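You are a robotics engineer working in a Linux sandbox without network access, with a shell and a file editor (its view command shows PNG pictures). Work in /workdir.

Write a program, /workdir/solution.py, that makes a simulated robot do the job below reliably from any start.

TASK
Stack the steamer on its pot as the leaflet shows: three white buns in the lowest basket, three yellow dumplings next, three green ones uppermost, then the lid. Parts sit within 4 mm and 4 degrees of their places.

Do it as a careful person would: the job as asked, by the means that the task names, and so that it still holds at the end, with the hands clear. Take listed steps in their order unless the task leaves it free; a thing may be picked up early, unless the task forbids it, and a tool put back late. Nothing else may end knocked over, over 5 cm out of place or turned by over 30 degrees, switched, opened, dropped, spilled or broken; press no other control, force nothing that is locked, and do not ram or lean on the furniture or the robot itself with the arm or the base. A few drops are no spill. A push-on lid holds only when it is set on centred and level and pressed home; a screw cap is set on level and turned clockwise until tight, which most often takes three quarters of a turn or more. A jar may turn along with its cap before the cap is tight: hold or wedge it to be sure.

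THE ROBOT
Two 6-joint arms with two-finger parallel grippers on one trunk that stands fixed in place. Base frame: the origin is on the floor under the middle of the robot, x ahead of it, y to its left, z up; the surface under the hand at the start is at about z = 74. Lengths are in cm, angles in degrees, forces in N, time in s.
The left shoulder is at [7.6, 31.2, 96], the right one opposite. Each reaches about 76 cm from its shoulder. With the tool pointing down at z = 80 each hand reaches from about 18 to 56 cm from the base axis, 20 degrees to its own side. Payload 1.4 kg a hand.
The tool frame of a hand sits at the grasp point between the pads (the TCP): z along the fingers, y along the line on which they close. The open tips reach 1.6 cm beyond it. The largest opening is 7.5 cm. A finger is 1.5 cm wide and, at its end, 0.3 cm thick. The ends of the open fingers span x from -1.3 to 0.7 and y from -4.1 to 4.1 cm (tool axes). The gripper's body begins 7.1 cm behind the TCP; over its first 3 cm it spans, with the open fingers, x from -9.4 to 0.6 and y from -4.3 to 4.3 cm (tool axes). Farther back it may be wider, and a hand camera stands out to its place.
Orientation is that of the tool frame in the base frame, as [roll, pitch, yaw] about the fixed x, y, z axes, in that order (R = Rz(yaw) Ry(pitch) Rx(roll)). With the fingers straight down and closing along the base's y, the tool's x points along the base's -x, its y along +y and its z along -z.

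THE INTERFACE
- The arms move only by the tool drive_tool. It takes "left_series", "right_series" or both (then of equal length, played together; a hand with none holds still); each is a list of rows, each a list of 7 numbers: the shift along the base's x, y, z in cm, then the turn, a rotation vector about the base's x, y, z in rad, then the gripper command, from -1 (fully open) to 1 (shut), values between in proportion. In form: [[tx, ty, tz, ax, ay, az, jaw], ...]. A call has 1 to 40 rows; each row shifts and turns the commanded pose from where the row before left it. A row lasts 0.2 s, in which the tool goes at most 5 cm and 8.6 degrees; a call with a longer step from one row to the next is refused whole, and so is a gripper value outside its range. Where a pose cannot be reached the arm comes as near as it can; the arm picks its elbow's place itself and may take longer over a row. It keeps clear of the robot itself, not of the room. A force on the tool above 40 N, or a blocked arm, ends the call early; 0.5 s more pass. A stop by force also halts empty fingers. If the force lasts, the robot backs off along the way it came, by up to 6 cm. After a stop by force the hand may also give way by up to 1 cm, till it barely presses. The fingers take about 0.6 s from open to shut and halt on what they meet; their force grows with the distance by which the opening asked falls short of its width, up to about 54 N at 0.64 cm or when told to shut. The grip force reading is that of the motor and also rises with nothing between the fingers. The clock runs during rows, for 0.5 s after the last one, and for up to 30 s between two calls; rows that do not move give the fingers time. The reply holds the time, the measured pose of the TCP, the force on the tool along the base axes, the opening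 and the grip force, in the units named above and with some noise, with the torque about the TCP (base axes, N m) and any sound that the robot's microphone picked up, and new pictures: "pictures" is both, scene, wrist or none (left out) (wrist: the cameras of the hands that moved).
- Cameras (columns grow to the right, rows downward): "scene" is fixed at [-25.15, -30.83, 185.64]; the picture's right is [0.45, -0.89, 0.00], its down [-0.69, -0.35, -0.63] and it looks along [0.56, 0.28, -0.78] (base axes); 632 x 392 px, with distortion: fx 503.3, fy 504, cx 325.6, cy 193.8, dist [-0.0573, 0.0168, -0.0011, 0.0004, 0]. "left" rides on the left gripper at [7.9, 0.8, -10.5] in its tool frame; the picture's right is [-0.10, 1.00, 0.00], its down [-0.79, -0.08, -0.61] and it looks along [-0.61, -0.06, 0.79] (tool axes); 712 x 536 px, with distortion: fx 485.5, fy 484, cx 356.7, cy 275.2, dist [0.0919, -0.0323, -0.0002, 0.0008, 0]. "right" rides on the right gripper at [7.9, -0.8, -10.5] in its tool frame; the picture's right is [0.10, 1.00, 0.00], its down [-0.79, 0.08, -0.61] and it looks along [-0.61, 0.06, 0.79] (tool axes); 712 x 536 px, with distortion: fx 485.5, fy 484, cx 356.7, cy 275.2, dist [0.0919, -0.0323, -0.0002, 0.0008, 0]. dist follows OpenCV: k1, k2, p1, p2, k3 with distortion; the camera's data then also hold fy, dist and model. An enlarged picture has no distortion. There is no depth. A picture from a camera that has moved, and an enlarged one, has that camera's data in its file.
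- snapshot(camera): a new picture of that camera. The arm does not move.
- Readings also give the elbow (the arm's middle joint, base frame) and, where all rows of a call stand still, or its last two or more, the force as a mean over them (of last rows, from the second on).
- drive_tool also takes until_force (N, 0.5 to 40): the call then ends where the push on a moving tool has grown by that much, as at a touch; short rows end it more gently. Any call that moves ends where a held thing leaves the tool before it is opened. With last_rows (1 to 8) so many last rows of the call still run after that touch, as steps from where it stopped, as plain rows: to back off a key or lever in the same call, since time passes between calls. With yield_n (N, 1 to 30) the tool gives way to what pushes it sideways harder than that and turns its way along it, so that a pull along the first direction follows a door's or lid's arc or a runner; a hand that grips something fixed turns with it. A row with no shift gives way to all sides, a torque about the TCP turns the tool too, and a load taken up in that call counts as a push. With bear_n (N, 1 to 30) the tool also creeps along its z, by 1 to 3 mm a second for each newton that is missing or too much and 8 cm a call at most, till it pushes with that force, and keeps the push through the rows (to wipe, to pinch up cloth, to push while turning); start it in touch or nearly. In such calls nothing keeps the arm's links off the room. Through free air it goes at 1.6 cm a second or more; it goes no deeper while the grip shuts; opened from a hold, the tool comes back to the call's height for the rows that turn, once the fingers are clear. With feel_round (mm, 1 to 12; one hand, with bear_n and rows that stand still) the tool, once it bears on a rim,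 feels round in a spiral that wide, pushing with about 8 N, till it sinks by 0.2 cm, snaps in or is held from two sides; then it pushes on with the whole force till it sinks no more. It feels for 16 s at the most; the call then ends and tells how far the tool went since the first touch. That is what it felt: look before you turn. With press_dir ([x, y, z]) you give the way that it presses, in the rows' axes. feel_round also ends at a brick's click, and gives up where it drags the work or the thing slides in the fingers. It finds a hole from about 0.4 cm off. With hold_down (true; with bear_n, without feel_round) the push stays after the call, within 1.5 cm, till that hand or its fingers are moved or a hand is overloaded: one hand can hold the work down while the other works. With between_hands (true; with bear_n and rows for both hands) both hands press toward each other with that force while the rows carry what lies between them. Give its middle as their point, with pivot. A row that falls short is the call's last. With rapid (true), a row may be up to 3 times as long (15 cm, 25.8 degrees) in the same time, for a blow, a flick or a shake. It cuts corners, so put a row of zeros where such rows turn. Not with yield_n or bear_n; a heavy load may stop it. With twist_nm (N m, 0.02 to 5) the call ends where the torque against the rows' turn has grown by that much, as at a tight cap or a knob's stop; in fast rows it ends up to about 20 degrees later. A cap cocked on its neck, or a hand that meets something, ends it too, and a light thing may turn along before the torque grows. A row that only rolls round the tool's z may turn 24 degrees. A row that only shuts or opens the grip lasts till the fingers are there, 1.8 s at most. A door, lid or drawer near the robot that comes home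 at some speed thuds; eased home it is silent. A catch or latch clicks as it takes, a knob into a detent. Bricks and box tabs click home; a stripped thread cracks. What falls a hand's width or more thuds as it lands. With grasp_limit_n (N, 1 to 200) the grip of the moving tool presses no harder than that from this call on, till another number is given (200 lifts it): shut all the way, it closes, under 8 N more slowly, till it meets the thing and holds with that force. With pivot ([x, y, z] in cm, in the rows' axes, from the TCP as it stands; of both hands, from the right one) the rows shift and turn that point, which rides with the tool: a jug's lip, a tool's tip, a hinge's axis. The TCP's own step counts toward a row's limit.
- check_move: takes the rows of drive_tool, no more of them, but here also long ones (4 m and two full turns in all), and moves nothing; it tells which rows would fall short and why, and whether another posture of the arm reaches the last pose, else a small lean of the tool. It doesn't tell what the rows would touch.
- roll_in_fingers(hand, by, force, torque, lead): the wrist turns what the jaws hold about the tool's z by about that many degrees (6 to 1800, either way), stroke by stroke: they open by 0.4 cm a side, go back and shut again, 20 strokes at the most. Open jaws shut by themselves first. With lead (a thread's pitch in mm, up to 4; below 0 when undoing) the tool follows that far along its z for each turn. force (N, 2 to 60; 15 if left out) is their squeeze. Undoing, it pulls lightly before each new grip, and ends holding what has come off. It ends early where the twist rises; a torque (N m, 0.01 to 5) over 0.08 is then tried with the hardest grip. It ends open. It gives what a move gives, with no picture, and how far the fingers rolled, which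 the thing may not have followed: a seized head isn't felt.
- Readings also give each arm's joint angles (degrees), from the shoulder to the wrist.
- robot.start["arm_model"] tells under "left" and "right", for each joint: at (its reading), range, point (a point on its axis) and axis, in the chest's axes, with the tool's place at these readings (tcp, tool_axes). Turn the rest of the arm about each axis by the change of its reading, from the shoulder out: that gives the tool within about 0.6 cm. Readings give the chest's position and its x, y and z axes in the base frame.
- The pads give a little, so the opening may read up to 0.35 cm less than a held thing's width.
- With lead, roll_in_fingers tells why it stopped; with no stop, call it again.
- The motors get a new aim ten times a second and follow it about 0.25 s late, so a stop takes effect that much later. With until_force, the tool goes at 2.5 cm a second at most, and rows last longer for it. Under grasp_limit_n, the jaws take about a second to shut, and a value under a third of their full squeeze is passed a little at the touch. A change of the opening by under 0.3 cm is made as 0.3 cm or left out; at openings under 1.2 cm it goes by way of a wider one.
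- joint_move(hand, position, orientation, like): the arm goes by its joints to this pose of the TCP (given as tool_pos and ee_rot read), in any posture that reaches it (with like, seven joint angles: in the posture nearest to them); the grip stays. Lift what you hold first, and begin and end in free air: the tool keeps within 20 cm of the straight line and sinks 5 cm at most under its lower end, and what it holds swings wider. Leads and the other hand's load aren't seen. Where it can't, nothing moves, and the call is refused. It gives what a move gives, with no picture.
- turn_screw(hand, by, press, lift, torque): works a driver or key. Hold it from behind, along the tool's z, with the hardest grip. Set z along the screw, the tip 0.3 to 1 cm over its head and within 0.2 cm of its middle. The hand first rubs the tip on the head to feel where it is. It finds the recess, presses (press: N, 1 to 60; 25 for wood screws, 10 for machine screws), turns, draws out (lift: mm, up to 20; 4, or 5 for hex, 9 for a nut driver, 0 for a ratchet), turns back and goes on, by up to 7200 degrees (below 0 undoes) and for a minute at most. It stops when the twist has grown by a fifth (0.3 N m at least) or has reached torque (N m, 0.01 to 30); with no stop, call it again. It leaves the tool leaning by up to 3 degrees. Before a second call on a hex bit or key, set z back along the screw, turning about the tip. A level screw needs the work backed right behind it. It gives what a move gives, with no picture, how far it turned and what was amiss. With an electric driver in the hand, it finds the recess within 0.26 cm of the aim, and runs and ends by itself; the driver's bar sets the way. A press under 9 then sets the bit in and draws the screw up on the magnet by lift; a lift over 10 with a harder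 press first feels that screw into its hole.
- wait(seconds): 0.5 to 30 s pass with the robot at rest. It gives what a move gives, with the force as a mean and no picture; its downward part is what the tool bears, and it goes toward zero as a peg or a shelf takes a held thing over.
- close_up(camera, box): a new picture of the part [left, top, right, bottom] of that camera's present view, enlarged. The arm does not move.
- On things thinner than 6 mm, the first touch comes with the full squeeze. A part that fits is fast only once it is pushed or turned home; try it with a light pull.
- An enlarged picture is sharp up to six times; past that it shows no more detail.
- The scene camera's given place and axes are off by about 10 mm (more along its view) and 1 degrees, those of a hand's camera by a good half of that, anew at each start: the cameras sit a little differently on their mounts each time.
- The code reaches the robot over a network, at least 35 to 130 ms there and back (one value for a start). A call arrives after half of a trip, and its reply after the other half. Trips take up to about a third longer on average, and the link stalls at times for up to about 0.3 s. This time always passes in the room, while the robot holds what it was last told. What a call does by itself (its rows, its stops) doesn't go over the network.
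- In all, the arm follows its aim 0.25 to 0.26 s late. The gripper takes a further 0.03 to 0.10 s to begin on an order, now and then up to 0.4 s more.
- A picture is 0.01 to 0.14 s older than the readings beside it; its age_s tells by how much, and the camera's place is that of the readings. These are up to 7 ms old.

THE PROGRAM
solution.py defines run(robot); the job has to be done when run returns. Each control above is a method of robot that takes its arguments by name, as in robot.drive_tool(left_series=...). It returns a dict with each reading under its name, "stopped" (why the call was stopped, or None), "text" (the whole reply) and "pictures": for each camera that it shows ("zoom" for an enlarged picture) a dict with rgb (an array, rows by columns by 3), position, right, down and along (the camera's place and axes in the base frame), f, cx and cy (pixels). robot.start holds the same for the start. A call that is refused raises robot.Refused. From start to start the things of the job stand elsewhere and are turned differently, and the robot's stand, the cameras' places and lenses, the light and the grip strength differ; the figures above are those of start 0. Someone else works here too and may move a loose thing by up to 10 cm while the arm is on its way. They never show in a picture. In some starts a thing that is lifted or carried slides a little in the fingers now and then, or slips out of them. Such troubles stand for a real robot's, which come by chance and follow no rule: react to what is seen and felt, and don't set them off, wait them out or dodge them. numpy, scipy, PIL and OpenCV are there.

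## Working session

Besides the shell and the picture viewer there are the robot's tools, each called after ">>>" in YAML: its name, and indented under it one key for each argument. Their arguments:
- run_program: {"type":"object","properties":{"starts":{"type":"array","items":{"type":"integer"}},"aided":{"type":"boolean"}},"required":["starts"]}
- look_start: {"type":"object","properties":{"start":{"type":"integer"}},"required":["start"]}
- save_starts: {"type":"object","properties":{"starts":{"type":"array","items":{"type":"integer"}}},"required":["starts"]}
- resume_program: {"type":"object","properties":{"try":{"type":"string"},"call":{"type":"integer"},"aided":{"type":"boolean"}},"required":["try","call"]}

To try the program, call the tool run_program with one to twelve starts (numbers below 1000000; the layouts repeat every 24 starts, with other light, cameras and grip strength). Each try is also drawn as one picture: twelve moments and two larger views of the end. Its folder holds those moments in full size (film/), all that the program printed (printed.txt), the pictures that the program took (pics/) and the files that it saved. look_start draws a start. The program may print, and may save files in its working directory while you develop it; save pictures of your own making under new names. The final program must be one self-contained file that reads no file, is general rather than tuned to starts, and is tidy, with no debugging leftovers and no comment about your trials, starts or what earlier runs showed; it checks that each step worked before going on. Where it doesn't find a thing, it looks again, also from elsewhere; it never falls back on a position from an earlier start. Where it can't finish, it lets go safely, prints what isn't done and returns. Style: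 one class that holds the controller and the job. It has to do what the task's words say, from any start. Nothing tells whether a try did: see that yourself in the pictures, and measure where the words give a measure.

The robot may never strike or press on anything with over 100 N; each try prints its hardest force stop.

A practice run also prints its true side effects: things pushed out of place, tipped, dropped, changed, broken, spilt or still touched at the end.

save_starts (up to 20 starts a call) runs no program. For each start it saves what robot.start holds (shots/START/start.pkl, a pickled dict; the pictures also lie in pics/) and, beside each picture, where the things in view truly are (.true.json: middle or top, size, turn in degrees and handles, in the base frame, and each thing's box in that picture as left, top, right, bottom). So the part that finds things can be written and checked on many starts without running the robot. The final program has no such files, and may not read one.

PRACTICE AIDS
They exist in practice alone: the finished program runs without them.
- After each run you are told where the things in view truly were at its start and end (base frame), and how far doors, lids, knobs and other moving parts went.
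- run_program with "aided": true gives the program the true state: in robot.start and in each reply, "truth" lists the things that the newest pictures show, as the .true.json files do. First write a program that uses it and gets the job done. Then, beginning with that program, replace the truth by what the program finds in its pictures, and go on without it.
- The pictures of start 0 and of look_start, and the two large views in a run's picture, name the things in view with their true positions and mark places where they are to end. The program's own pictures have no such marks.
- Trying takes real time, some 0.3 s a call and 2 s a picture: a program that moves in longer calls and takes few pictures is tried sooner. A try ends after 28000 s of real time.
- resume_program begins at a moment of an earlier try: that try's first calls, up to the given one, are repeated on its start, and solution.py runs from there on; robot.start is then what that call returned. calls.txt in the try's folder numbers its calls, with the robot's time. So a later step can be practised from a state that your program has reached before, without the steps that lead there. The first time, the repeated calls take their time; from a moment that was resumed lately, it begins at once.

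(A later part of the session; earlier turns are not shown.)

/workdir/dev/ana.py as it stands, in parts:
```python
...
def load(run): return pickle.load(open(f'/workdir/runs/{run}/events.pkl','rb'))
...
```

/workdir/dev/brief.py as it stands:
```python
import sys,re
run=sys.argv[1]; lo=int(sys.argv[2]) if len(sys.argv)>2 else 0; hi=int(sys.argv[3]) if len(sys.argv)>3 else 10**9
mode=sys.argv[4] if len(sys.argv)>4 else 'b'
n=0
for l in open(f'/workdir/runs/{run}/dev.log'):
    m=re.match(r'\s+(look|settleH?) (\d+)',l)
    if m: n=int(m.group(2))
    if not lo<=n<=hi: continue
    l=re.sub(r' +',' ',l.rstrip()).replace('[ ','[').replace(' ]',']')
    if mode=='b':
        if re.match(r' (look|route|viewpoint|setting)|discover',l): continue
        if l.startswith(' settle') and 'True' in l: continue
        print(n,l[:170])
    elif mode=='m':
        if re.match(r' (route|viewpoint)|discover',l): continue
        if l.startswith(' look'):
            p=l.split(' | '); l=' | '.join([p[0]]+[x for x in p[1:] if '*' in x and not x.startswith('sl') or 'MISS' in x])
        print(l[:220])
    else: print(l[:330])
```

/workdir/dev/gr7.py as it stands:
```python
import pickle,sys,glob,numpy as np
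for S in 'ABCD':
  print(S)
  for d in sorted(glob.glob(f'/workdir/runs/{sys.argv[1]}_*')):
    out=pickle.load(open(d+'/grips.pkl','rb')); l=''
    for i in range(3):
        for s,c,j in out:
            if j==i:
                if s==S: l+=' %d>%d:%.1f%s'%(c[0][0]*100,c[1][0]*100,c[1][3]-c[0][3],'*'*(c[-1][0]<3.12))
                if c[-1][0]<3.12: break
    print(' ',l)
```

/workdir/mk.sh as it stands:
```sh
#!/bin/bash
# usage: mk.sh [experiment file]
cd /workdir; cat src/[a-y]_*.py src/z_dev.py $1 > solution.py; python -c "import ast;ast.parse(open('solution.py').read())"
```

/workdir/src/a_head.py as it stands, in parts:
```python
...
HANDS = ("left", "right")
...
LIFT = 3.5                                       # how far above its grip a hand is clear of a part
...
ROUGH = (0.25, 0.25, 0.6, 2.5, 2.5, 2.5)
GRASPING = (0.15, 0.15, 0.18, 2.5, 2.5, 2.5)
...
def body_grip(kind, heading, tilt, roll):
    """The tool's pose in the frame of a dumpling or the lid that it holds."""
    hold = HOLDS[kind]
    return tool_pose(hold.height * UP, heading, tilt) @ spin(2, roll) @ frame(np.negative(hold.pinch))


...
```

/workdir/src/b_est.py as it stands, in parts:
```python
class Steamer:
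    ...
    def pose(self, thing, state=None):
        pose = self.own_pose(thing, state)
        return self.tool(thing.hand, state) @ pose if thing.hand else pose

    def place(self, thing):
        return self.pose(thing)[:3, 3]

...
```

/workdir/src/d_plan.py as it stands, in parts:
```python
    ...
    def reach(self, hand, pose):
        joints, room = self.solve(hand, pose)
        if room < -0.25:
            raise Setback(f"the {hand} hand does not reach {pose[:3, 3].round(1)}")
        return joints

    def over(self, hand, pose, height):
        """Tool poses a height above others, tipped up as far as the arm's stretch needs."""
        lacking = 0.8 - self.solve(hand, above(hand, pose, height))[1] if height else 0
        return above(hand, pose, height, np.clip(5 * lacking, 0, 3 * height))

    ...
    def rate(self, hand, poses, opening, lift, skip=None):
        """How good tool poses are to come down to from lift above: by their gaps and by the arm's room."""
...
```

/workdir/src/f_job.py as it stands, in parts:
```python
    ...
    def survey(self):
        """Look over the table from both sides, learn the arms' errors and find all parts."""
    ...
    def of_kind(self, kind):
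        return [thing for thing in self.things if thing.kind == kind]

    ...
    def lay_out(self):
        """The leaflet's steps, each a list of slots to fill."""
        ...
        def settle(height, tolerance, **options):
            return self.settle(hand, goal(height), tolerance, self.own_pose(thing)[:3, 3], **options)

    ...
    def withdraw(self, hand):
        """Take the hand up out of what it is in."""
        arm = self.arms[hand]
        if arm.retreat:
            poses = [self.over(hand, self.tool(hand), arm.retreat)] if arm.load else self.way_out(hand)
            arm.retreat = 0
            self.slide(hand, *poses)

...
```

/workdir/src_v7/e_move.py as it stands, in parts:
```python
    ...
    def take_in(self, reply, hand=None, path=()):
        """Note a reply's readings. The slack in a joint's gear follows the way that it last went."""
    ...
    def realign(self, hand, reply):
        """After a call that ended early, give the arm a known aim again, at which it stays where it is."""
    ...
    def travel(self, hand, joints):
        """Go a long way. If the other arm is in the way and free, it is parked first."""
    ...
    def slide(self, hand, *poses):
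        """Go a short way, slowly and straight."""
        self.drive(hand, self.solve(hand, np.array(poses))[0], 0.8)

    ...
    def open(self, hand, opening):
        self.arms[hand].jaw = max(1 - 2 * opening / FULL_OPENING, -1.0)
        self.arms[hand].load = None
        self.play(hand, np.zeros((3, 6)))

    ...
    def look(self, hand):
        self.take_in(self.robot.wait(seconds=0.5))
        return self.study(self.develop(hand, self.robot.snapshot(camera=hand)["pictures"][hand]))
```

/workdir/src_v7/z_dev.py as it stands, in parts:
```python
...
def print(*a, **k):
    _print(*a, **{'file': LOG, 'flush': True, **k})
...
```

```bash
cd /workdir/dev; python brief.py 036_start60 40 440 m | cut -c1-210 | head -190
```

```text
 look 47 l t104 1
 settle 48 True 1 [0.16 -0.57 -0.22 -0.43 0.17 -0.18] -> [0.09 -0.03 -0.12 -0.05 0.05 0.51]
 look 51 l t108 1
 settleH 53 True 2 [0.63 0.26 0. -0.14 0.2 0.11] -> [-0.14 0.07 0. -0.02 1.16 0.16]
 settle 59 False 6 [-0.42 0.02 -1.13 -0.2 2.18 0.16] -> [0.13 0. 0.35 -0.3 0.52 -0.02]
closed basket 0.6 [-0.11 -0.03 0.12 -0.72 1.15 -0.17]
 setting merit 1.70 [0. 0. 0. 0. 0. -35.48] held [3.62 -7.52 3.13 42.08 -128.34 -17.48]
 look 67 l t141 2 |
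 look 69 r t142 3 | ba* 0.97/1 e[0.02 -0.06 -0.04] tl6/7
 setting merit 1.70 [0. 0. 0. 0. 0. -40.35] held [2.94 -7.75 3.27 41.52 -130.4 -19.73]
 settle 70 True 1 [-0.28 0.09 -0.66 1.46 2.55 -4.41] -> [0.18 -0.06 -0.23 -0.03 0.42 -1.6]
 look 73 r t148 3 | ba* 0.96/1 e[0.05 -0.09 0.07] tl2/3
 setting merit 1.70 [0. 0. 0. 0. 0. -40.37] held [3. -7.7 3.26 41.49 -130.21 -19.72]
 settleH 75 True 2 [0.35 -0.19 0. -0.29 0.02 0.04] -> [-0.03 0.04 0. 0.23 0.51 0.29]
 look 78 r t156 2 | ba* 0.93/1 e[0.12 0.01 -0.01] tl1/1
seated? [0.18 -0.12 0.19 -0.07 -1.19 -40.71] -0.4
 look 81 r t160 3 | ba* 0.94/1 e[0.01 -0.07 0.03] tl0/1
 setting merit 1.70 [0. 0. 0. 0. 0. -40.33] held [3.04 -7.71 3.3 41.53 -130.33 -19.67]
 settleH 83 True 2 [0.31 -0.22 0. -0.49 -0.37 -0.07] -> [0.02 -0.05 0. 0.01 0.08 -0.09]
 look 86 r t166 2 | ba* 0.92/0 e[0.09 0.01 -0.02] tl0/1
seated? [-0.1 0.1 0.08 -0.03 -0.18 -40.22] 0.1
 release 87 [2.41 2.37 2.34] 2.3
 look 93 l t178 4
 look 97 r t182 2
reviewed basket [0.09 0.06 0.43 0.31] [2]
plan bun [60.6 24.2 75.2] left 1.54 6.9 tilt 54.0 incline 0.0 lean 0.0 heads -6.0 -28.0
 look 104 l t201 2
 settle 105 True 1 [0.19 -0.06 -0.62 0.85 0.76 -0.37] -> [0.09 0.01 -0.09 0.96 1.05 -0.36]
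 look 108 l t206 1
 settleH 109 True 1 [0.64 0. -0. 0.44 -0.33 -0.11] -> [0.04 0.08 -0. 0.66 1.64 -0.09]
 settle 110 True 1 [-0.19 0.11 -0.64 0.74 2.34 -0.09] -> [-0.02 0.08 -0.16 0.66 1.81 -0.12]
closed bun 3.9 [-0.04 0.08 -0.14 0.66 1.86 -0.12]
 look 113 l t217 1
 setting merit 1.11 [0. 0. 0. 0. 0. -63.] held [1.59 0.02 1.69 -6.11 -123.97 3.88]
 look 118 l t227 2 | bu* 0.82/1 e[0.02 -0.15 0.27] tl6/6
 look 120 r t229 3 | bu* 0.91/3 e[-0.08 -0.24 0.11] tl7/6
 setting merit 1.14 [0. 0. 0. 0. 0. -60.] held [1.65 -0.01 1.72 -5.92 -125.09 4.29]
 settle 121 True 1 [-0.11 0.1 -1.1 -0.19 1.76 3.01] -> [-0.04 -0.12 0.08 0.23 0.5 1.18]
 settleH 126 True 4 [0.38 -0.03 -0. 0.3 -0.03 0.04] -> [-0.05 -0. -0. 0.69 0.85 -0.2]
 gap 0.83 drop 0.00
 settleH 126 True 0 [-0.05 -0. -0. 0.69 0.85 -0.2] -> [-0.05 -0. -0. 0.69 0.85 -0.2]
 settle 128 True 1 [-0.14 0.05 -0.16 0.86 1.18 -0.19] -> [0.1 -0.07 0.18 0.5 0.45 -0.2]
 release 129 [0.53 0.66 0.67] 5.9
plan bun [54.6 18.5 75.2] right 1.42 6.9 tilt 48.0 incline 0.0 lean 0.0 heads 54.0 38.0
 look 140 r t271 4
 settle 141 True 1 [-0.04 0.43 0.11 0.1 -0.48 0.65] -> [0.07 0.02 -0.41 -0.41 0.01 0.34]
 look 144 r t276 2
 settleH 145 True 1 [0.19 0.13 -0. -0.19 0.14 -0.28] -> [-0.05 0.06 0. -0.33 0.75 -0.06]
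 settle 146 True 1 [-0.29 -0.2 -1.33 -1.15 1.58 -0.07] -> [-0.12 -0.02 -0.1 -0.51 0.95 -0.07]
closed bun 4.05 [-0.03 0.07 0.43 -0.21 0.64 -0.08]
 look 149 r t287 1 | bu* 0.88/1 e[0.05 0.19 -0.01] tl0/0
 setting merit 0.64 [0. 0. 0.4 0. 0. -60.] held [0.99 0.04 1.52 60.99 -119.04 -27.3]
 look 156 r t301 2 | bu* 0.83/2 e[0.12 -0.04 -0.03] tl6/6
 look 158 l t302 4 | bu* 0.79/2 e[0.12 -0.03 -0.06] tl5/6
 setting merit 0.66 [0. 0. 0.4 0. 0. -60.] held [1.02 0.03 1.58 60.66 -118.4 -27.61]
 settle 159 True 1 [-0.32 0.26 -0.22 0.43 -0.11 0.19] -> [-0.09 -0.04 -0.28 0.5 -0.22 -0.13]
 settleH 162 True 2 [0.37 0.23 -0. 0.03 -0.14 0.12] -> [-0.02 -0.02 0. -0.49 0.79 0.07]
 gap 0.50 drop 0.40
 settleH 162 True 0 [-0.02 -0.02 0. -0.49 0.79 0.07] -> [-0.02 -0.02 0. -0.49 0.79 0.07]
 settle 163 True 0 [-0.04 -0.04 -0.12 -0.58 0.92 0.06] -> [-0.04 -0.04 -0.12 -0.58 0.92 0.06]
 release 164 [0.27 0.43 0.58] 5.15
plan bun [41.4 14.5 75.2] left 0.71 6.9 tilt 27.0 incline -7.0 lean 0.0 heads 30.0 -16.0
 look 173 l t341 5
 settle 173 True 0 [-0.1 0.1 0.25 0.15 -0.51 0.32] -> [-0.1 0.1 0.25 0.15 -0.51 0.32]
 look 176 l t345 6
 settleH 177 True 1 [0.57 -0.23 0. -0.58 -0.87 0.09] -> [0.03 -0.04 0. 0.04 0.28 -0.05]
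 settle 178 True 1 [-0.38 0.2 -0.97 0.77 1.63 -0.03] -> [-0.06 -0. -0.11 0.15 0.53 -0.06]
closed bun 4.22 [-0.02 -0.02 -0. 0.06 0.38 0.03]
 look 181 l t355 6 | bu* 0.90/3 e[0.1 0.16 0.02] tl1/0
 setting merit 0.56 [0. 0. 0.4 -0. -0. -90.] held [0.91 0.17 2.08 59.27 -139.4 -4.16]
 look 186 l t367 5 | bu* 0.79/2 e[-0.03 0.05 -0.] tl7/8
 look 188 r t368 9 | bu* 0.96/2 e[0.04 0.02 -0.09] tl7/8
 setting merit 0.67 [0. 0. 0.4 -0. -0. -90.] held [0.91 0.14 2.18 59.71 -140.33 -3.86]
 settle 189 True 1 [-0.07 0.06 -0.7 0.47 1.69 -0.58] -> [0.02 -0.01 0. 0.54 0.98 -0.5]
 settleH 193 True 3 [0.11 -0.1 0. -0.15 -0.14 -0.14] -> [-0. -0.04 0. -0.17 -0.21 -0.13]
 gap 0.65 drop 0.40
 settleH 193 True 0 [-0. -0.04 0. -0.17 -0.21 -0.13] -> [-0. -0.04 0. -0.17 -0.21 -0.13]
 settle 198 False 3 [-0.33 0.13 0.07 0.08 0.28 -0.12] -> [0.11 -0.09 -0.21 0.12 -0.86 -0.05]
 release 199 [0.52 0.63 0.73] 5.92
 look 205 l t400 7
 look 209 r t411 5
 look 214 l t424 6
reviewed bun [0.26 0.05 0.09 0.] [3, 3, 2]
reviewed bun [0.27 0.06 0.09 0.] [3, 3, 2]
reviewed bun [0.44 0.03 0.05 0.] [3, 3, 2]
plan bun [58.6 3.5 80.4] left -0.06 5.3 tilt 27.0 incline -7.0 lean 0.0 heads -16.0 -16.0
 look 221 l t451 5
 settle 222 True 1 [0.3 0.02 0.14 -0.27 -0.45 0.63] -> [-0.16 0.08 -0.17 0.23 0.58 0.5]
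 look 225 l t459 2
 settleH 226 True 1 [0.4 -0.21 -0. 0.02 -0.35 0.15] -> [-0.11 0.05 0. 0.42 0.82 0.15]
 settle 227 True 1 [-0.32 0.16 -1.07 0.9 1.78 0.16] -> [0.04 -0.03 0.05 0.23 0.49 0.14]
closed bun 4.15 [0.01 -0.02 0.08 0.26 0.54 0.14]
 look 230 l t470 2
 setting merit 0.59 [0. 0. 0.4 -0. -0. -90.] held [0.86 0.18 2.03 59.46 -140.49 -4.39]
 look 235 l t478 5 | bu* 0.79/1 e[-0.04 -0. -0.07] tl6/6
 look 237 r t480 9 | bu* 0.96/1 e[0.01 -0.01 -0.14] tl6/6
 setting merit 0.54 [0. 0. 0.4 -0. -0. -90.] held [0.83 0.14 2.09 59.83 -141.17 -3.97]
 settle 237 True 0 [-0.03 -0.12 -0.14 0.21 1.15 -0.15] -> [-0.03 -0.12 -0.14 0.21 1.15 -0.15]
 settleH 239 True 1 [0.44 -0.3 -0. -0.2 -0.52 -0.13] -> [0.02 -0.04 -0. 0.29 0.46 -0.07]
 gap 0.53 drop 0.40
 settleH 239 True 0 [0.02 -0.04 -0. 0.29 0.46 -0.07] -> [0.02 -0.04 -0. 0.29 0.46 -0.07]
 settle 240 True 0 [0.08 -0.07 0.25 0.29 0.46 -0.07] -> [0.08 -0.07 0.25 0.29 0.46 -0.07]
 release 241 [0.18 0.25 0.28] 5.55
 look 247 l t502 6
 look 251 r t512 6
 look 256 l t525 6
reviewed bun [0.26 0.07 0.07 0.] [2, 3, 3]
reviewed bun [0.29 0.07 0.12 0.] [2, 3, 3]
reviewed bun [0.39 0.02 0.07 0.] [2, 3, 3]
plan bun [58.6 3.5 80.4] left 0.04 6.0 tilt 27.0 incline -7.0 lean 0.0 heads -16.0 -16.0
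 look 263 l t548 5
 settle 263 True 0 [-0.12 -0.19 -0.31 0.07 0.18 0.03] -> [-0.12 -0.19 -0.31 0.07 0.18 0.03]
 look 266 l t552 2
 settleH 270 True 4 [0.21 -0.12 -0. -0.05 -0.25 0.12] -> [-0.15 0.07 0. 0.31 0.5 0.15]
 settle 271 True 1 [-0.35 0.19 -1.04 0.77 1.44 0.16] -> [0.02 -0.01 0.03 0.11 0.1 0.14]
closed bun 4.15 [0.06 -0.03 0.07 -0. -0.12 0.14]
 look 274 l t566 2
 setting merit 0.53 [0. 0. 0.4 -0. -0. -90.] held [0.8 0.17 2.07 59.72 -141.16 -4.38]
 look 279 l t573 5 | bu* 0.89/1 e[-0.01 0.03 -0.06] tl6/6
 look 281 r t575 9 | bu* 1.00/3 e[0.06 -0.02 -0.14] tl7/6
 setting merit 0.52 [0. 0. 0.4 0. 0. -87.] held [0.75 0.11 2.18 59.84 -141.7 -4.76]
 settle 284 True 3 [-0.37 -0.4 -0.43 0.61 1.25 2.45] -> [-0.05 -0.14 -0.28 -0.1 0.93 0.76]
 settleH 287 True 2 [0.42 -0.22 0. 0.03 0.07 -0.03] -> [-0.05 0.02 0. 0.51 1.04 0.01]
 gap 0.52 drop 0.40
 settleH 287 True 0 [-0.05 0.02 0. 0.51 1.04 0.01] -> [-0.05 0.02 0. 0.51 1.04 0.01]
 settle 289 True 1 [-0.24 0.13 -0.06 0.73 1.47 0.01] -> [-0.09 0.05 -0.21 0.55 1.12 0.01]
 release 290 [0.45 0.56 0.66] 5.45
 look 296 l t606 6
 look 300 r t617 5
 look 305 l t630 6
reviewed bun [0.29 0.07 0.02 0.] [2, 2, 3]
reviewed bun [0.31 0.08 0.19 0.] [2, 2, 3]
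reviewed bun [0.19 0.01 0.02 0.] [2, 2, 3]
plan bun [63.2 7.8 80.4] right 1.0 6.9 tilt 51.0 incline 0.0 lean 0.0 heads 62.0 38.0
 look 312 r t650 2
 settle 312 True 0 [-0.08 0.25 -0.39 -0.34 0.3 0.15] -> [-0.08 0.25 -0.39 -0.34 0.3 0.15]
 look 315 r t654 0 |
 settleH 316 True 1 [-0.23 0.14 0. -1.71 2.81 0.23] -> [0.05 0.1 0. -1.19 2.01 0.13]
 settle 317 True 1 [-0.37 -0.16 -2.93 -2.46 4.26 0.11] -> [0.01 -0.04 0.17 -0.82 1.85 0.23]
closed bun 3.5 [0.03 -0.07 0.18 -0.83 1.89 0.2]
 look 320 r t666 0 |
 setting merit 0.67 [0. 0. 0.4 0. 0. -63.] held [1.29 0.05 1.56 84.05 -102.97 -40.08]
 look 325 r t673 2 | bu* 0.96/6 e[-0.19 -0.55 0.23] tl5/5
 look 327 l t674 5 | bu* 0.73/18 e[-0.05 -0.3 0.08] tl4/5
 setting merit 0.73 [0. 0. 0. 0. 0. -54.] held [1.3 -0.01 1.7 83.19 -101.72 -40.71]
 settle 329 True 2 [-0.19 0.25 -0.22 0.53 -1.62 8.82] -> [-0.08 -0.01 -0.38 -0.52 1.2 1.48]
 settleH 333 True 3 [0.27 0.17 -0. -0.05 0.04 -0.17] -> [-0.02 0.01 -0. -0.3 0.56 -0.06]
 gap 0.42 drop 0.00
 settleH 333 True 0 [-0.02 0.01 -0. -0.3 0.56 -0.06] -> [-0.02 0.01 -0. -0.3 0.56 -0.06]
 settle 337 False 3 [-0.13 -0.06 0.15 -0.38 0.65 -0.09] -> [-0.34 -0.02 -1.18 2.11 1.93 1.13]
 release 338 [1.22 1.22 1.22] 5.9
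 look 344 r t707 9
 look 348 l t716 5
reviewed bun [0.31 0.08 0.02 0.] [2, 2, 2]
reviewed bun [0.36 0.02 0.07 0.] [2, 2, 2]
reviewed bun [0.22 0.02 0.07 0.] [2, 2, 2]
plan bun [64.9 1.8 80.4] left 1.53 6.9 tilt 54.0 incline 0.0 lean 0.0 heads -46.0 -46.0
 look 355 l t735 1
 settle 356 True 1 [-0.39 -0.61 -1.26 0.66 -0.02 -0.49] -> [0.02 -0.02 -0.41 0.4 -0.73 0.17]
 look 359 l t742 0 |
 settleH 361 True 2 [0.69 -0.04 -0. 0.15 -0.44 0.26] -> [-0.12 0.05 -0. 0.6 1.75 -0.28]
 settle 362 True 1 [-0.19 0.08 -0.34 0.72 2.03 -0.28] -> [-0.12 -0.06 -0.17 0.26 1.7 -0.7]
closed bun 4.05 [0.16 -0.09 0.1 -0.21 0.94 -0.71]
 look 365 l t754 0 |
 setting merit 1.01 [0. 0. 0. 0. 0. -60.] held [1.22 -0.04 1.76 -32.37 -122.02 15.57]
 look 370 l t760 2 | bu* 0.93/0 e[0.09 -0.09 0.14] tl5/5
 look 372 r t762 7 | bu* 0.96/3 e[0. 0. 0.04] tl6/5
 setting merit 1.03 [0. 0. 0. 0. 0. -60.] held [1.29 -0.07 1.75 -32.38 -122.08 15.56]
 settle 373 True 1 [0.26 0.48 -0.21 0.3 0.28 0.24] -> [0.06 0.02 -0.18 0.29 0.21 -0.21]
 settleH 379 True 5 [0.45 -0.27 -0. -0.25 -0.3 -0.19] -> [-0.04 -0.03 -0. 0.25 0.98 -0.22]
 gap 0.54 drop 0.00
 settleH 379 True 0 [-0.04 -0.03 -0. 0.25 0.98 -0.22] -> [-0.04 -0.03 -0. 0.25 0.98 -0.22]
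 settle 382 True 1 [-0.12 0.01 -0.06 0.35 1.24 -0.22] -> [-0.05 -0.03 -0.02 0.26 1.01 -0.23]
 release 383 [0.53 0.55 0.56] 5.95
plan bun [63.2 7.8 80.4] right 1.03 5.3 tilt 51.0 incline 0.0 lean 0.0 heads 43.0 38.0
 look 392 r t802 2
 settle 393 True 1 [0.44 0.14 0.64 0.95 -0.14 -0.75] -> [-0.01 0.07 0.14 0.35 1.02 -0.76]
 look 396 r t808 0 |
 settleH 397 True 1 [0.32 0.28 -0. 0.16 -0.15 -0.1] -> [0.1 0.15 -0. -0.04 0.44 -0.13]
 settle 400 True 3 [-0.04 0.05 -0.94 -0.48 1.14 -0.14] -> [-0.02 -0.06 -0.08 -0.36 0.85 -0.26]
closed bun 3.75 [-0.03 -0.04 -0.21 -0.4 1. -0.21]
 look 403 r t821 0 |
 setting merit 1.07 [0. 0. 0. 0. 0. -57.] held [1.58 0.02 1.82 59.79 -116.28 -28.6]
 look 408 r t827 2 | bu* 0.96/12 e[0.07 -0.22 -0.2] tl6/6
 look 410 l t829 5 | bu* 0.88/1 e[0.15 -0.16 -0.21] tl6/6
 setting merit 1.00 [0. 0. 0. 0. 0. -57.] held [1.36 -0.02 1.73 60.24 -116.28 -27.69]
 settle 411 True 1 [-0.25 0.38 -0.27 -0.89 -0.13 -0.3] -> [0.04 -0.15 -0.25 -0.59 0.05 -0.45]
 settleH 415 True 3 [0.39 0.2 -0. -0.16 0. -0.24] -> [-0.01 0.02 -0. -0.45 0.97 -0.08]
 gap 0.40 drop 0.00
 settleH 415 True 0 [-0.01 0.02 -0. -0.45 0.97 -0.08] -> [-0.01 0.02 -0. -0.45 0.97 -0.08]
```

```bash
cd /workdir; cat > solution.py <<'EOF'
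import numpy as np, time, pickle
def run(robot):
    st={'s':1}
    def go(w,n=1,move=True,**k):
        rows=[]
        for i in range(n):
            st['s']*=-1; rows.append([0,0,0.02*st['s']*move,0,0,0,max(1-2*w/7.5,-1)])
        r=robot.drive_tool(left_series=rows,right_series=rows,**k); return show(r)
    def show(r):
        dt=r['clock']-st.get('t',0); st['t']=r['clock']
        print('%.2f/%.2f f%.1f/%.1f (%.1f)'%(r['left_gripper_width'],r['right_gripper_width'],r['left_grip_force'],r['right_grip_force'],dt),end=' | '); return r
    def reopen():
        print(); robot.drive_tool(left_series=[[0]*6+[-1]]*3,right_series=[[0]*6+[-1]]*3,grasp_limit_n=200); st['t']=robot.wait(seconds=0.5)['clock']
    for lim in (2,7):
        print('\nlimit',lim)
        for n in (1,2,3,4,6,9):
            print(n,end=': '); go(0,n,grasp_limit_n=lim); show(robot.wait(seconds=0.5)); time.sleep(1); show(robot.wait(seconds=0.5)); go(0,1); reopen()
    print('repeated'); go(0,1,grasp_limit_n=2)
    for i in range(8): go(0,1)
    reopen()
    print('to 3.4 lim 2'); go(3.4,1,grasp_limit_n=2)
    for i in range(5): go(3.4,1)
    reopen()
    print('to 3.4 free'); go(3.4,1)
    for i in range(2): go(3.4,1)
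    reopen()
    print('small steps')
    for w in np.arange(5,3.5,-0.1): print('%.1f>'%w,end=''); go(w,1)
    reopen()
    print('small steps lim 2')
    for w in np.arange(5,3.5,-0.1): print('%.1f>'%w,end=''); go(w,1,grasp_limit_n=2)
    reopen()
    r=go(0,1,grasp_limit_n=2); print(r['text'])
    s=robot.snapshot(camera='left'); print(s.keys(), s['text'])
EOF
```

```text
(no output)
```

>>> run_program:
  starts: [0]
  aided: true

```text
start 0: the program ran to its end; ended at 228 s after 132 calls; force stops 0; side effects: none; picture: runs/037_start0/film.png
truly, at the start (base frame, cm): steamer pot middle [63.3, 3.9, 77.0], turned -135.0 degrees; steamer basket middle [71.9, 37.6, 76.9], turned -135.0 degrees; pork bun middle [60.1, 21.7, 76.9], turned -96.0 degrees; pork bun middle [41.0, 12.0, 76.9], turned 104.0 degrees; pork bun middle [54.2, 16.0, 76.9], turned -16.0 degrees; steamer basket middle [80.5, 16.2, 76.9], turned -124.0 degrees; shumai dumpling middle [35.1, 6.3, 76.8], turned -176.0 degrees; shumai dumpling middle [58.8, 29.0, 76.8], turned -136.0 degrees; shumai dumpling middle [48.2, 10.3, 76.8], turned 64.0 degrees; steamer basket middle [46.4, -15.9, 76.9], turned -70.0 degrees; cabbage dumpling middle [52.8, 23.3, 76.8], turned -56.0 degrees; cabbage dumpling middle [42.3, 4.7, 76.8], turned 144.0 degrees; cabbage dumpling middle [46.9, 17.6, 76.8], turned 24.0 degrees; steamer lid middle [27.6, -7.6, 76.9], turned -133.0 degrees; dumpling board middle [49.1, 15.4, 74.6], turned -136.0 degrees
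truly, at the end (base frame, cm): steamer pot middle [63.3, 3.9, 77.0], turned -135.0 degrees; steamer basket middle [71.9, 37.6, 76.9], turned -135.0 degrees; pork bun middle [60.1, 21.7, 76.9], turned -96.0 degrees; pork bun middle [41.0, 12.0, 76.9], turned 104.0 degrees; pork bun middle [54.2, 16.0, 76.9], turned -16.0 degrees; steamer basket middle [80.5, 16.2, 76.9], turned -124.0 degrees; shumai dumpling middle [35.1, 6.3, 76.8], turned -176.0 degrees; shumai dumpling middle [58.8, 29.0, 76.8], turned -136.0 degrees; shumai dumpling middle [48.2, 10.3, 76.8], turned 64.0 degrees; steamer basket middle [46.4, -15.9, 76.9], turned -70.0 degrees; cabbage dumpling middle [52.8, 23.3, 76.8], turned -56.0 degrees; cabbage dumpling middle [42.3, 4.7, 76.8], turned 144.0 degrees; cabbage dumpling middle [46.9, 17.6, 76.8], turned 24.0 degrees; steamer lid middle [27.6, -7.6, 76.9], turned -133.0 degrees; dumpling board middle [49.1, 15.4, 74.6], turned -136.0 degrees
0.0/16.2 (7.0) | 0.00/0.00 f0.1/16.7 (1.2) | 0.00/0.00 f0.1/16.9 (2.1) | 0.00/0.00 f0.2/17.1 (0.8) | 
repeated
0.00/0.00 f0.1/20.5 (5.4) | 0.00/0.00 f0.1/20.2 (0.8) | 0.00/0.00 f0.0/20.6 (0.8) | 0.00/0.00 f0.1/20.8 (0.9) | 0.00/0.00 f0.1/20.7 (0.8) | 0.00/0.00 f0.0/20.0 (0.8) | 0.00/0.00 f0.0/20.1 (0.8) | 0.00/0.00 f0.0/20.4 (0.8) | 0.00/0.00 f0.0/20.3 (0.9) | 
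to 3.4 lim 2
3.45/3.48 f0.1/0.1 (3.2) | 3.45/3.48 f0.0/0.0 (0.9) | 3.45/3.48 f0.0/0.1 (0.8) | 3.45/3.48 f0.0/0.0 (0.8) | 3.45/3.48 f0.0/0.0 (0.8) | 3.45/3.48 f0.0/0.1 (0.9) | 
to 3.4 free
3.45/3.48 f0.0/0.1 (1.1) | 3.45/3.48 f0.1/0.0 (0.8) | 3.45/3.48 f0.2/0.1 (0.8) | 
small steps
5.0>4.95/4.97 f0.1/0.1 (1.0) | 4.9>4.95/4.97 f0.0/0.1 (0.8) | 4.8>4.95/4.97 f0.1/0.1 (0.8) | 4.7>4.66/4.66 f0.1/0.0 (1.4) | 4.6>4.66/4.66 f0.0/0.0 (0.8) | 4.5>4.66/4.66 f0.2/0.0 (0.8) | 4.4>4.36/4.38 f0.0/0.2 (1.4) | 4.3>4.36/4.38 f0.0/0.1 (0.8) | 4.2>4.36/4.38 f0.0/0.1 (0.8) | 4.1>4.07/4.07 f0.1/0.1 (1.4) | 4.0>4.07/4.07 f0.0/0.0 (0.8) | 3.9>4.07/4.07 f0.1/0.1 (0.8) | 3.8>3.76/3.76 f0.1/0.1 (1.3) | 3.7>3.76/3.76 f0.0/0.0 (0.9) | 3.6>3.76/3.76 f0.0/0.1 (0.8) | 
small steps lim 2
5.0>4.95/4.97 f0.1/0.1 (2.2) | 4.9>4.95/4.97 f0.0/0.0 (0.9) | 4.8>4.55/4.66 f0.2/0.1 (0.8) | 4.7>4.55/4.66 f0.1/0.1 (1.3) | 4.6>4.55/4.66 f0.1/0.1 (0.9) | 4.5>4.55/4.58 f0.2/0.2 (1.3) | 4.4>4.27/4.18 f0.1/0.0 (0.8) | 4.3>4.27/4.18 f0.1/0.0 (1.3) | 4.2>4.27/4.18 f0.0/0.0 (0.9) | 4.1>3.85/4.18 f0.1/0.0 (0.8) | 4.0>3.85/4.07 f0.0/0.0 (1.3) | 3.9>3.85/3.76 f0.0/0.1 (1.4) | 3.8>3.85/3.76 f0.1/0.0 (1.0) | 3.7>3.56/3.76 f0.1/0.2 (1.3) | 3.6>3.56/3.67 f0.0/0.0 (1.4) | 
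0.00/0.00 f17.6/17.8 (5.4) | clock: 228.3
left_tool_pos: [24.6, 48.39, 96.37]
left_ee_rot: [179.9, -1.2, -179.2]
left_wrist_force: [0.8, -0.2, -0.4]
left_torque: [0.02, 0.0, -0.03]
left_gripper_width: 0.0
left_grip_force: 17.6
left_joint angles: [-38.3, 5.9, 0.0, 102.3, 72.6, 90.8, -37.5]
left_elbow: [9.69, 32.91, 122.3]
right_tool_pos: [32.12, -8.83, 96.65]
right_ee_rot: [179.9, 0.3, -179.0]
right_wrist_force: [-0.4, 0.1, 0.6]
right_torque: [0.04, 0.0, -0.03]
right_gripper_width: 0.0
right_grip_force: 17.8
right_joint angles: [34.9, 21.9, 0.0, 81.4, 76.4, 90.1, 33.9]
right_elbow: [15.73, -23.2, 120.49]
left joints allow a turn about the tool's z of: [80.0, -170.0]
right joints allow a turn about the tool's z of: [80.0, -160.0]
chest position: [-0.0, 0.0, 95.99]
chest axes: [[1.0, 0.0, 0.0], [0.0, 1.0, 0.0], [0.0, 0.0, 1.0]]
dict_keys(['stopped', 'text', 'taken', 'truth', 'pictures']) taken
```

```bash
cd /workdir; head -18 runs/037_start0/printed.txt; cd dev; python gr7.py 030 | cut -c1-1200
```

```text
limit 2
1: 0.00/0.00 f0.1/0.1 (5.2) | 0.00/0.00 f0.0/0.0 (1.1) | 0.00/0.00 f0.0/0.0 (2.1) | 0.00/0.00 f0.1/0.1 (0.9) | 
2: 0.00/0.00 f11.1/0.0 (5.6) | 0.00/0.00 f11.1/0.0 (1.1) | 0.00/0.00 f11.3/0.1 (2.2) | 0.00/0.00 f11.2/0.1 (0.8) | 
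3: 0.00/0.02 f16.7/0.1 (5.8) | 0.00/0.02 f16.9/0.1 (1.1) | 0.00/0.02 f15.9/0.2 (2.1) | 0.00/0.02 f17.2/0.1 (0.8) | 
4: 0.00/0.00 f0.0/0.1 (6.0) | 0.00/0.00 f0.0/0.1 (1.1) | 0.00/0.00 f0.0/0.0 (2.1) | 0.00/0.00 f0.2/0.0 (0.9) | 
6: 0.00/0.00 f17.6/0.1 (6.5) | 0.00/0.00 f17.4/0.1 (1.1) | 0.00/0.00 f17.7/0.1 (2.1) | 0.00/0.00 f17.4/0.1 (0.9) | 
9: 0.00/0.00 f15.3/18.7 (7.0) | 0.00/0.00 f15.6/18.4 (1.1) | 0.00/0.00 f14.8/18.2 (2.1) | 0.00/0.00 f14.9/18.2 (1.0) | 

limit 7
1: 0.00/0.00 f17.4/15.5 (5.4) | 0.00/0.00 f18.1/15.4 (1.2) | 0.00/0.00 f17.6/15.1 (2.1) | 0.00/0.00 f17.5/15.1 (0.8) | 
2: 0.00/0.07 f0.2/0.0 (5.8) | 0.00/0.07 f0.1/0.1 (1.1) | 0.00/0.07 f0.0/0.1 (2.1) | 0.00/0.07 f0.1/0.1 (0.9) | 
3: 0.00/0.02 f10.9/0.2 (5.8) | 0.00/0.02 f10.9/0.0 (1.1) | 0.00/0.02 f11.7/0.0 (2.2) | 0.00/0.02 f10.6/0.1 (0.8) | 
4: 0.00/0.00 f0.0/14.7 (6.0) | 0.00/0.00 f0.0/14.6 (1.1) | 0.00/0.00 f0.0/14.7 (2.1) | 0.00/0.00 f0.0/15.5 (0.9) | 
6: 0.00/0.00 f21.3/16.3 (6.4) | 0.00/0.00 f21.1/16.9 (1.1) | 0.00/0.00 f21.2/16.4 (2.2) | 0.00/0.00 f21.2/16.5 (0.8) | 
9: 0.00/0.00 f0.0/16.2 (7.0) | 0.00/0.00 f0.1/16.7 (1.2) | 0.00/0.00 f0.1/16.9 (2.1) | 0.00/0.00 f0.2/17.1 (0.8) | 
repeated
0.00/0.00 f0.1/20.5 (5.4) | 0.00/0.00 f0.1/20.2 (0.8) | 0.00/0.00 f0.0/20.6 (0.8) | 0.00/0.00 f0.1/20.8 (0.9) | 0.00/0.00 f0.1/20.7 (0.8) | 0.00/0.00 f0.0/20.0 (0.8) | 0.00/0.00 f0.0/20.1 (0.8) | 0.00/0.00 f0.0/20.4 (0.8) | 0.00/0.00 f0.0/20.3 (0.9) | 
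A
   451>345:3.9 438>337:3.8 444>341:3.9 440>339:3.9 438>343:3.8 438>343:3.8 453>332:3.6 438>332:3.9 440>345:3.8 449>345:3.8 426>352:3.7 449>345:3.8 462>365:3.8 440>348:3.8 462>330:3.8 455>352:3.9 442>348:3.9 440>297:3.8* 453>350:3.9 444>341:3.9 449>343:3.8 463>323:4.0 451>348:3.8 438>328:3.9 440>345:3.8 436>323:3.9 455>352:3.8
   440>338:3.7 455>350:3.8 455>350:3.7 447>345:3.8 434>333:3.8 438>342:3.8 455>335:3.7 445>340:3.8 445>350:3.7 442>340:3.8 442>340:4.0 434>325:4.1 465>325:3.9 430>327:3.7 458>362:4.0 455>350:3.7 445>342:4.0 475>350:3.8 430>330:3.8 438>280:4.3*
   440>339:3.7 444>342:3.8 430>365:3.6 463>335:3.8 440>337:3.8 468>337:4.0 454>350:3.8 447>351:3.6 433>340:3.7 470>332:4.0 428>354:3.6 447>344:3.8 448>344:3.8 470>328:4.0 465>329:4.0 442>333:3.8 447>353:3.7 440>311:3.8*
   470>339:4.1 442>342:4.0 451>347:3.8 440>339:3.8 445>350:3.7 440>344:3.8 434>342:3.6 465>342:3.9 437>342:3.6 445>333:3.9 448>344:3.8 442>330:3.7 462>367:3.9 451>347:3.7 473>339:4.0 448>344:3.7 428>353:3.7 448>344:4.0 445>342:3.7 468>361:3.9
B
   616>354:5.8 605>334:5.6 631>348:5.9 618>337:5.8 605>350:5.6 614>332:5.8 642>341:5.9 603>348:5.6 605>330:5.7 627>345:5.9 596>343:5.6 603>348:5.6 625>332:5.8 636>352:5.8 616>326:5.8 601>356:5.7 623>354:5.8 638>352:5.9 629>343:5.8 642>326:6.1 605>350:5.7 625>341:5.9 638>352:5.8 627>352:5.9 636>352:5.8 634>350:5.8 601>348:5.6
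   628>345:5.8 640>355:5.7 610>355:5.6 625>342:5.8 612>335:5.5 605>350:5.6 605>350:5.6 640>355:5.8 610>365:5.6 628>345:5.8 620>325:5.8 640>323:5.9 605>323:5.8 635>350:5.8 608>327:5.6 603>325:5.6 630>345:5.8 622>340:5.8 610>325:5.7 640>365:6.0
   629>344:5.8 610>339:5.9 616>336:5.8 615>336:5.8 608>354:5.6 608>353:5.5 601>346:5.6 612>340:5.7 620>339:5.8 620>329:5.8 612>365:5.8 615>326:5.8 603>350:5.5 605>350:5.6 617>328:5.7 638>356:5.7 613>368:5.6 603>349:5.6
   608>353:5.5 602>347:5.6 638>353:5.8 627>344:5.7 610>339:5.6 605>336:5.5 622>347:5.8 622>347:5.8 622>350:5.7 599>344:5.5 633>367:5.9 636>350:5.7 610>356:5.5 636>353:5.8 616>344:5.5 610>302:5.7* 636>350:6.2 622>339:5.8 605>350:5.5 633>347:5.8 641>339:6.0
C
   625>341:5.8 605>330:5.8 616>337:5.8 616>337:5.8 629>345:5.8 614>341:5.8 612>332:5.6 598>343:5.7 631>332:6.1 625>341:5.8 614>334:5.8 627>345:5.8 614>341:5.8 603>348:5.6 605>352:5.6 627>352:5.8 634>350:5.8 634>350:5.9 596>341:5.7 625>341:6.2 596>343:5.6 638>341:6.0 620>348:5.8 614>334:5.8 603>328:5.7 612>332:5.9 609>332:5.9
   635>330:6.0 635>327:5.8 635>330:6.0 622>340:5.7 615>335:5.8 640>333:5.7 620>340:5.8 635>352:6.2 635>335:6.0 605>327:5.5 605>330:5.8 633>348:5.8 622>340:5.9 610>338:5.8 617>335:5.8 625>342:5.8 635>330:5.7 625>342:5.8 620>338:5.7 635>320:5.8 615>335:5.8
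   636>329:6.0 619>337:5.8 627>330:5.9 626>344:5.8 624>342:5.8 633>349:5.8 606>351:5.5 601>347:5.6 619>346:5.6 619>337:5.8 616>336:5.8 626>326:5.7 610>335:5.8 620>339:5.8 608>283:6.1* 634>350:5.8 615>337:5.8 629>346:5.8 619>339:5.8
   605>328:5.8 638>330:5.7 602>328:5.8 613>342:5.5 638>336:5.7 616>342:5.6 638>339:5.9 627>344:5.9 619>347:5.6 636>322:5.7 627>344:5.8 610>339:5.6 605>322:5.5 633>347:5.7 633>319:5.8 630>347:5.8 619>339:5.7 619>336:5.8 619>339:5.8 619>336:5.7 619>339:5.8
D
   513>348:5.0 539>334:5.2 517>352:5.0 526>376:5.1 526>376:5.2 550>374:5.4 541>348:5.2 515>350:5.0 513>348:5.0 541>339:5.2 535>376:5.2 526>370:5.2 509>383:5.0 517>341:5.1 532>374:5.2 541>356:5.0 509>383:5.0 508>381:5.0 532>374:5.2 521>365:5.1 532>339:5.0 539>345:5.2 517>352:5.0 524>367:5.2 508>378:5.0 513>337:5.1 521>356:5.1
   520>355:5.0 508>365:5.0 540>338:5.2 550>355:5.2 525>377:5.2 522>375:5.0 520>355:4.9 522>375:5.2 515>367:5.2 547>352:5.2 530>373:5.1 538>335:5.2 540>345:5.2 528>370:5.2 545>367:5.4 533>385:5.2 520>290:5.5* 533>345:5.1 538>335:5.2 520>350:5.0 525>367:5.2
   539>335:5.2 518>371:5.1 511>374:5.0 514>349:4.9 542>337:5.2 509>354:5.0 512>356:5.0 517>351:5.0 517>358:5.1 528>370:5.2 517>370:4.9 536>377:5.2 524>358:5.0 539>379:5.2 519>356:4.9 517>343:4.9 526>377:5.2 539>379:5.1
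   538>353:5.1 540>361:5.1 538>378:5.1 540>356:5.0 515>370:4.9 532>336:5.1 529>347:5.0 543>367:5.3 515>367:4.9 532>375:5.2 524>358:4.9 518>370:5.1 532>372:5.2 518>370:5.0 518>353:4.9 515>350:4.9 518>347:5.0 526>370:5.1 538>344:5.1 546>347:5.2 529>291:5.8*
```

```bash
cd /workdir; grep -n "strategy ==" runs/024_start0/solution.py | cut -c1-200; cat > dev/g7.py <<'EOF'

def EXPERIMENT(S):
    R = S.robot; out = []
    S.lay_out(); S.survey()
    C = dict(green=3.85, bun=4.45)
    things = [t for kind in C for t in sorted(S.of_kind(kind), key=lambda t: -S.place(t)[1])]
    for i, thing in enumerate(things):
        best = None; c0 = C[thing.kind]
        for hand in HANDS:
            grips = body_grip(thing.kind, np.arange(0, 360, 6.0), 45, 0)
            m = S.rate(hand, S.pose(thing) @ grips, 6.3, LIFT, thing)
            if best is None or m.max() > best[0]: best = m.max(), hand, grips[m.argmax()]
        _, hand, grip = best
        goal = lambda h: S.over(hand, S.pose(thing) @ grip, h)
        S.open(hand, 6.3); S.travel(hand, S.reach(hand, goal(LIFT))); S.look(hand); S.settle(hand, goal(LIFT), ROUGH, tries=3)
        S.slide(hand, goal(0.9)); S.look(hand); S.settle(hand, goal(0), GRASPING, hovering=True); S.settle(hand, goal(0), GRASPING)
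        def go(ws, move=0, **k):
            r = R.drive_tool(**{hand + '_series': [[0, 0, move * (-1) ** j, 0, 0, 0, max(1 - 2 * w / 7.5, -1)] for j, w in enumerate(ws)]}, **k)
            go.r = r
            return (r[hand + '_gripper_width'], r[hand + '_grip_force'], bool(r['stopped']), r['clock'])
        strategy = 'XYZUVW'[i]
        for k in range(40):
            c = [go([c0 + 0.6 + S.random.uniform(0, .3)])]
            if strategy == 'X': c += [go([c0 - .65] * 2, grasp_limit_n=2), go([c0 - .65] * 4, .01)]
            if strategy == 'Y': c += [go([c0 - .65, 0, 0], grasp_limit_n=2), go([0] * 4, .01)]
            if strategy == 'Z': c += [go([c0 - .4], grasp_limit_n=2), go([0] * 4, .01)]
            if strategy == 'U': c += [go([c0 - .6] * 2, grasp_limit_n=1), go([c0 - .6] * 4, .01)]
            if strategy == 'V': c += [go([c0 - .45, 0, 0], grasp_limit_n=1), go([0] * 4, .01)]
            if strategy == 'W': c += [go([0], grasp_limit_n=2), go([0] * 4, .01)]
            out.append((strategy, c, i, thing.kind))
            if min(x[0] for x in c) < c0 - 1.1: break
        go([6.3] * 3); S.take_in(go.r); S.realign(hand, go.r)
        S.arms[hand].jaw = 1 - 2 * 6.3 / 7.5
        S.arms[hand].retreat = LIFT; S.withdraw(hand)
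        pickle.dump(out, open('grips.pkl', 'wb'))
EOF
cat > dev/gr10.py <<'EOF'
import pickle,sys,glob,numpy as np
for d in sorted(glob.glob(f'/workdir/runs/{sys.argv[1]}_*')):
    out=pickle.load(open(d+'/grips.pkl','rb'))
    for i in sorted({o[2] for o in out}):
        O=[o for o in out if o[2]==i]
        print(O[0][0],O[0][3],' '.join('%d>%d:%.0f%s%s(%.1f)'%(c[0][0]*100,c[1][0]*100,c[1][1],'!'*c[1][2],'>%d:%.0f%s'%(c[2][0]*100,c[2][1],'!'*c[2][2]) if abs(c[2][0]-c[1][0])>.04 or c[2][2] else '',c[1][3]-c[0][3]) for _,c,_,_ in O))
EOF
./mk.sh dev/g7.py
```

```text
1851:            if strategy == 'A': c += [go(3.2, grasp_limit_n=2), go(3.2, wiggle)]
1852:            if strategy == 'B': c += [go(3.2, wiggle), go(3.2, wiggle)]
1853:            if strategy == 'C': c += [go(0, grasp_limit_n=1), go(0, wiggle)]
```

>>> run_program:
  starts: [0]
  aided: true

```text
start 0: the program ran to its end; ended at 798 s after 520 calls; force stops 0; side effects: st bun1 broken; st jade1 broken; picture: runs/038_start0/film.png
truly, at the start (base frame, cm): steamer pot middle [63.3, 3.9, 77.0], turned -135.0 degrees; steamer basket middle [71.9, 37.6, 76.9], turned -135.0 degrees; pork bun middle [60.1, 21.7, 76.9], turned -96.0 degrees; pork bun middle [41.0, 12.0, 76.9], turned 104.0 degrees; pork bun middle [54.2, 16.0, 76.9], turned -16.0 degrees; steamer basket middle [80.5, 16.2, 76.9], turned -124.0 degrees; shumai dumpling middle [35.1, 6.3, 76.8], turned -176.0 degrees; shumai dumpling middle [58.8, 29.0, 76.8], turned -136.0 degrees; shumai dumpling middle [48.2, 10.3, 76.8], turned 64.0 degrees; steamer basket middle [46.4, -15.9, 76.9], turned -70.0 degrees; cabbage dumpling middle [52.8, 23.3, 76.8], turned -56.0 degrees; cabbage dumpling middle [42.3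, 4.7, 76.8], turned 144.0 degrees; cabbage dumpling middle [46.9, 17.6, 76.8], turned 24.0 degrees; steamer lid middle [27.6, -7.6, 76.9], turned -133.0 degrees; dumpling board middle [49.1, 15.4, 74.6], turned -136.0 degrees
truly, at the end (base frame, cm): steamer pot middle [63.3, 3.9, 77.0], turned -135.0 degrees; steamer basket middle [71.9, 37.6, 76.9], turned -135.0 degrees; pork bun middle [60.3, 21.4, 76.9], turned -97.0 degrees; pork bun middle [41.2, 11.8, 76.9], turned 97.0 degrees; pork bun middle [54.2, 16.2, 76.9], turned -15.0 degrees; steamer basket middle [80.5, 16.2, 76.9], turned -124.0 degrees; shumai dumpling middle [35.2, 6.4, 76.8], turned -176.0 degrees; shumai dumpling middle [58.9, 29.1, 76.8], turned -136.0 degrees; shumai dumpling middle [48.3, 10.4, 76.8], turned 64.0 degrees; steamer basket middle [46.4, -15.9, 76.9], turned -70.0 degrees; cabbage dumpling middle [50.5, 21.9, 76.8], turned -52.0 degrees; cabbage dumpling middle [42.5, 4.7, 76.8], turned 146.0 degrees; cabbage dumpling middle [47.0, 17.6, 76.8], turned 22.0 degrees; steamer lid middle [27.6, -7.6, 76.9], turned -133.0 degrees; dumpling board middle [49.2, 15.6, 74.6], turned -136.0 degrees; knurled nut middle [20.5, -48.8, 74.7], turned -135.0 degrees
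calls 520 clock 798.1 cpu 25
```

```bash
cd /workdir/dev; python gr10.py 038
```

```text
X green 471>319:0(1.7) 459>299:0>330:0(1.7) 471>310:0(1.8) 451>319:0(1.6) 451>319:0(1.6) 451>319:0(1.7) 471>310:0(1.8) 451>319:0(1.7) 459>299:0>330:0(1.6) 451>319:0(1.6) 459>299:0(1.6) 459>299:0>330:0(1.7) 471>319:0(1.9) 471>310:0(1.8) 451>301:0(2.4) 462>301:0(2.5) 451>301:1>332:0(1.6) 462>312:0(1.7) 473>312:0(1.9) 451>321:0(1.7) 451>321:0(1.6) 462>301:0(1.8) 473>312:0(1.8) 442>321:0(1.5) 462>312:0(1.9) 462>312:0(1.6) 451>301:0(1.6) 451>301:0(1.7) 451>301:0(1.6) 462>312:0(1.6) 453>304:0(1.6) 473>323:0(1.6) 473>323:0(1.7) 453>304:0(1.8) 453>304:0(1.6) 453>304:0(1.8) 453>304:0(1.7) 453>301:0(1.9) 462>312:0(1.7) 473>321:0(1.6)
Y green 442>312:9>284:6(2.2) 444>310:2(2.0) 459>293:5(2.4) 462>286:2>273:6(2.6)
Z green 473>361:1>354:2(2.0) 463>345:10!>332:4(2.0) 462>374:1>282:17(1.3) 475>345:1>299:4(1.4) 459>341:0>262:5(1.9)
U bun 505>436:1(1.5) 517>411:2(1.4) 530>430:0(1.6) 513>407:2(1.4) 517>411:2(1.4) 521>416:2(1.4) 526>436:1(1.6) 526>429:1(1.6) 508>392:4(1.9) 530>430:1(1.6) 532>433:1(1.6) 524>426:2(1.6) 517>411:2(1.4) 521>416:2(1.5) 515>411:3(1.4) 519>413:2(1.4) 524>426:1(1.5) 505>389:3(2.0) 509>389:3(2.0) 521>413:1(1.4) 515>409:2(1.5) 519>413:2(1.5) 513>407:3(1.5) 528>429:1(1.7) 528>430:0(1.6) 521>413:2(1.4) 526>426:1(1.6) 517>411:1(1.4) 530>433:0(1.6) 524>426:1(1.5) 517>429:1(1.4) 517>411:1(1.4) 513>407:2(1.4) 517>411:2(1.4) 509>407:2(1.4) 537>385:3(2.2) 528>429:1(1.6) 528>430:1(1.7) 509>413:2(1.5) 515>409:2(1.5)
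V bun 499>429:0(1.6) 519>422:1(1.8) 532>409:1>381:4(2.4) 521>425:2(1.8) 524>426:2(1.8) 537>438:0>413:2(1.9) 532>436:1(1.9) 515>429:0(2.2) 519>430:1(1.8) 521>425:1(1.7) 524>426:1(1.8) 517>429:1(1.8) 517>429:1(1.8) 530>430:1(1.8) 513>407:2(2.1) 526>429:2(1.9) 528>403:2(2.3) 524>425:1(1.9) 515>426:1(1.6) 528>429:1(1.8) 519>411:2(1.8) 532>394:2(2.2) 526>426:1(1.8) 537>387:3(2.3) 528>429:1(1.9) 519>430:0(1.8) 521>425:1(1.9) 515>426:1(1.8) 526>392:2(2.3) 532>433:0(2.2) 513>407:2(1.8) 517>429:1(1.6) 517>429:0(1.7) 519>430:1(1.7) 530>392:3(2.2) 509>422:1(1.6) 532>407:2(1.6) 537>409:1(1.6) 509>422:1(1.9) 532>407:2(2.0)
W bun 528>403:6>394:2(1.4) 504>413:10>400:2(1.3) 530>409:9>396:2(1.5) 526>372:12>299:13(2.1)
```

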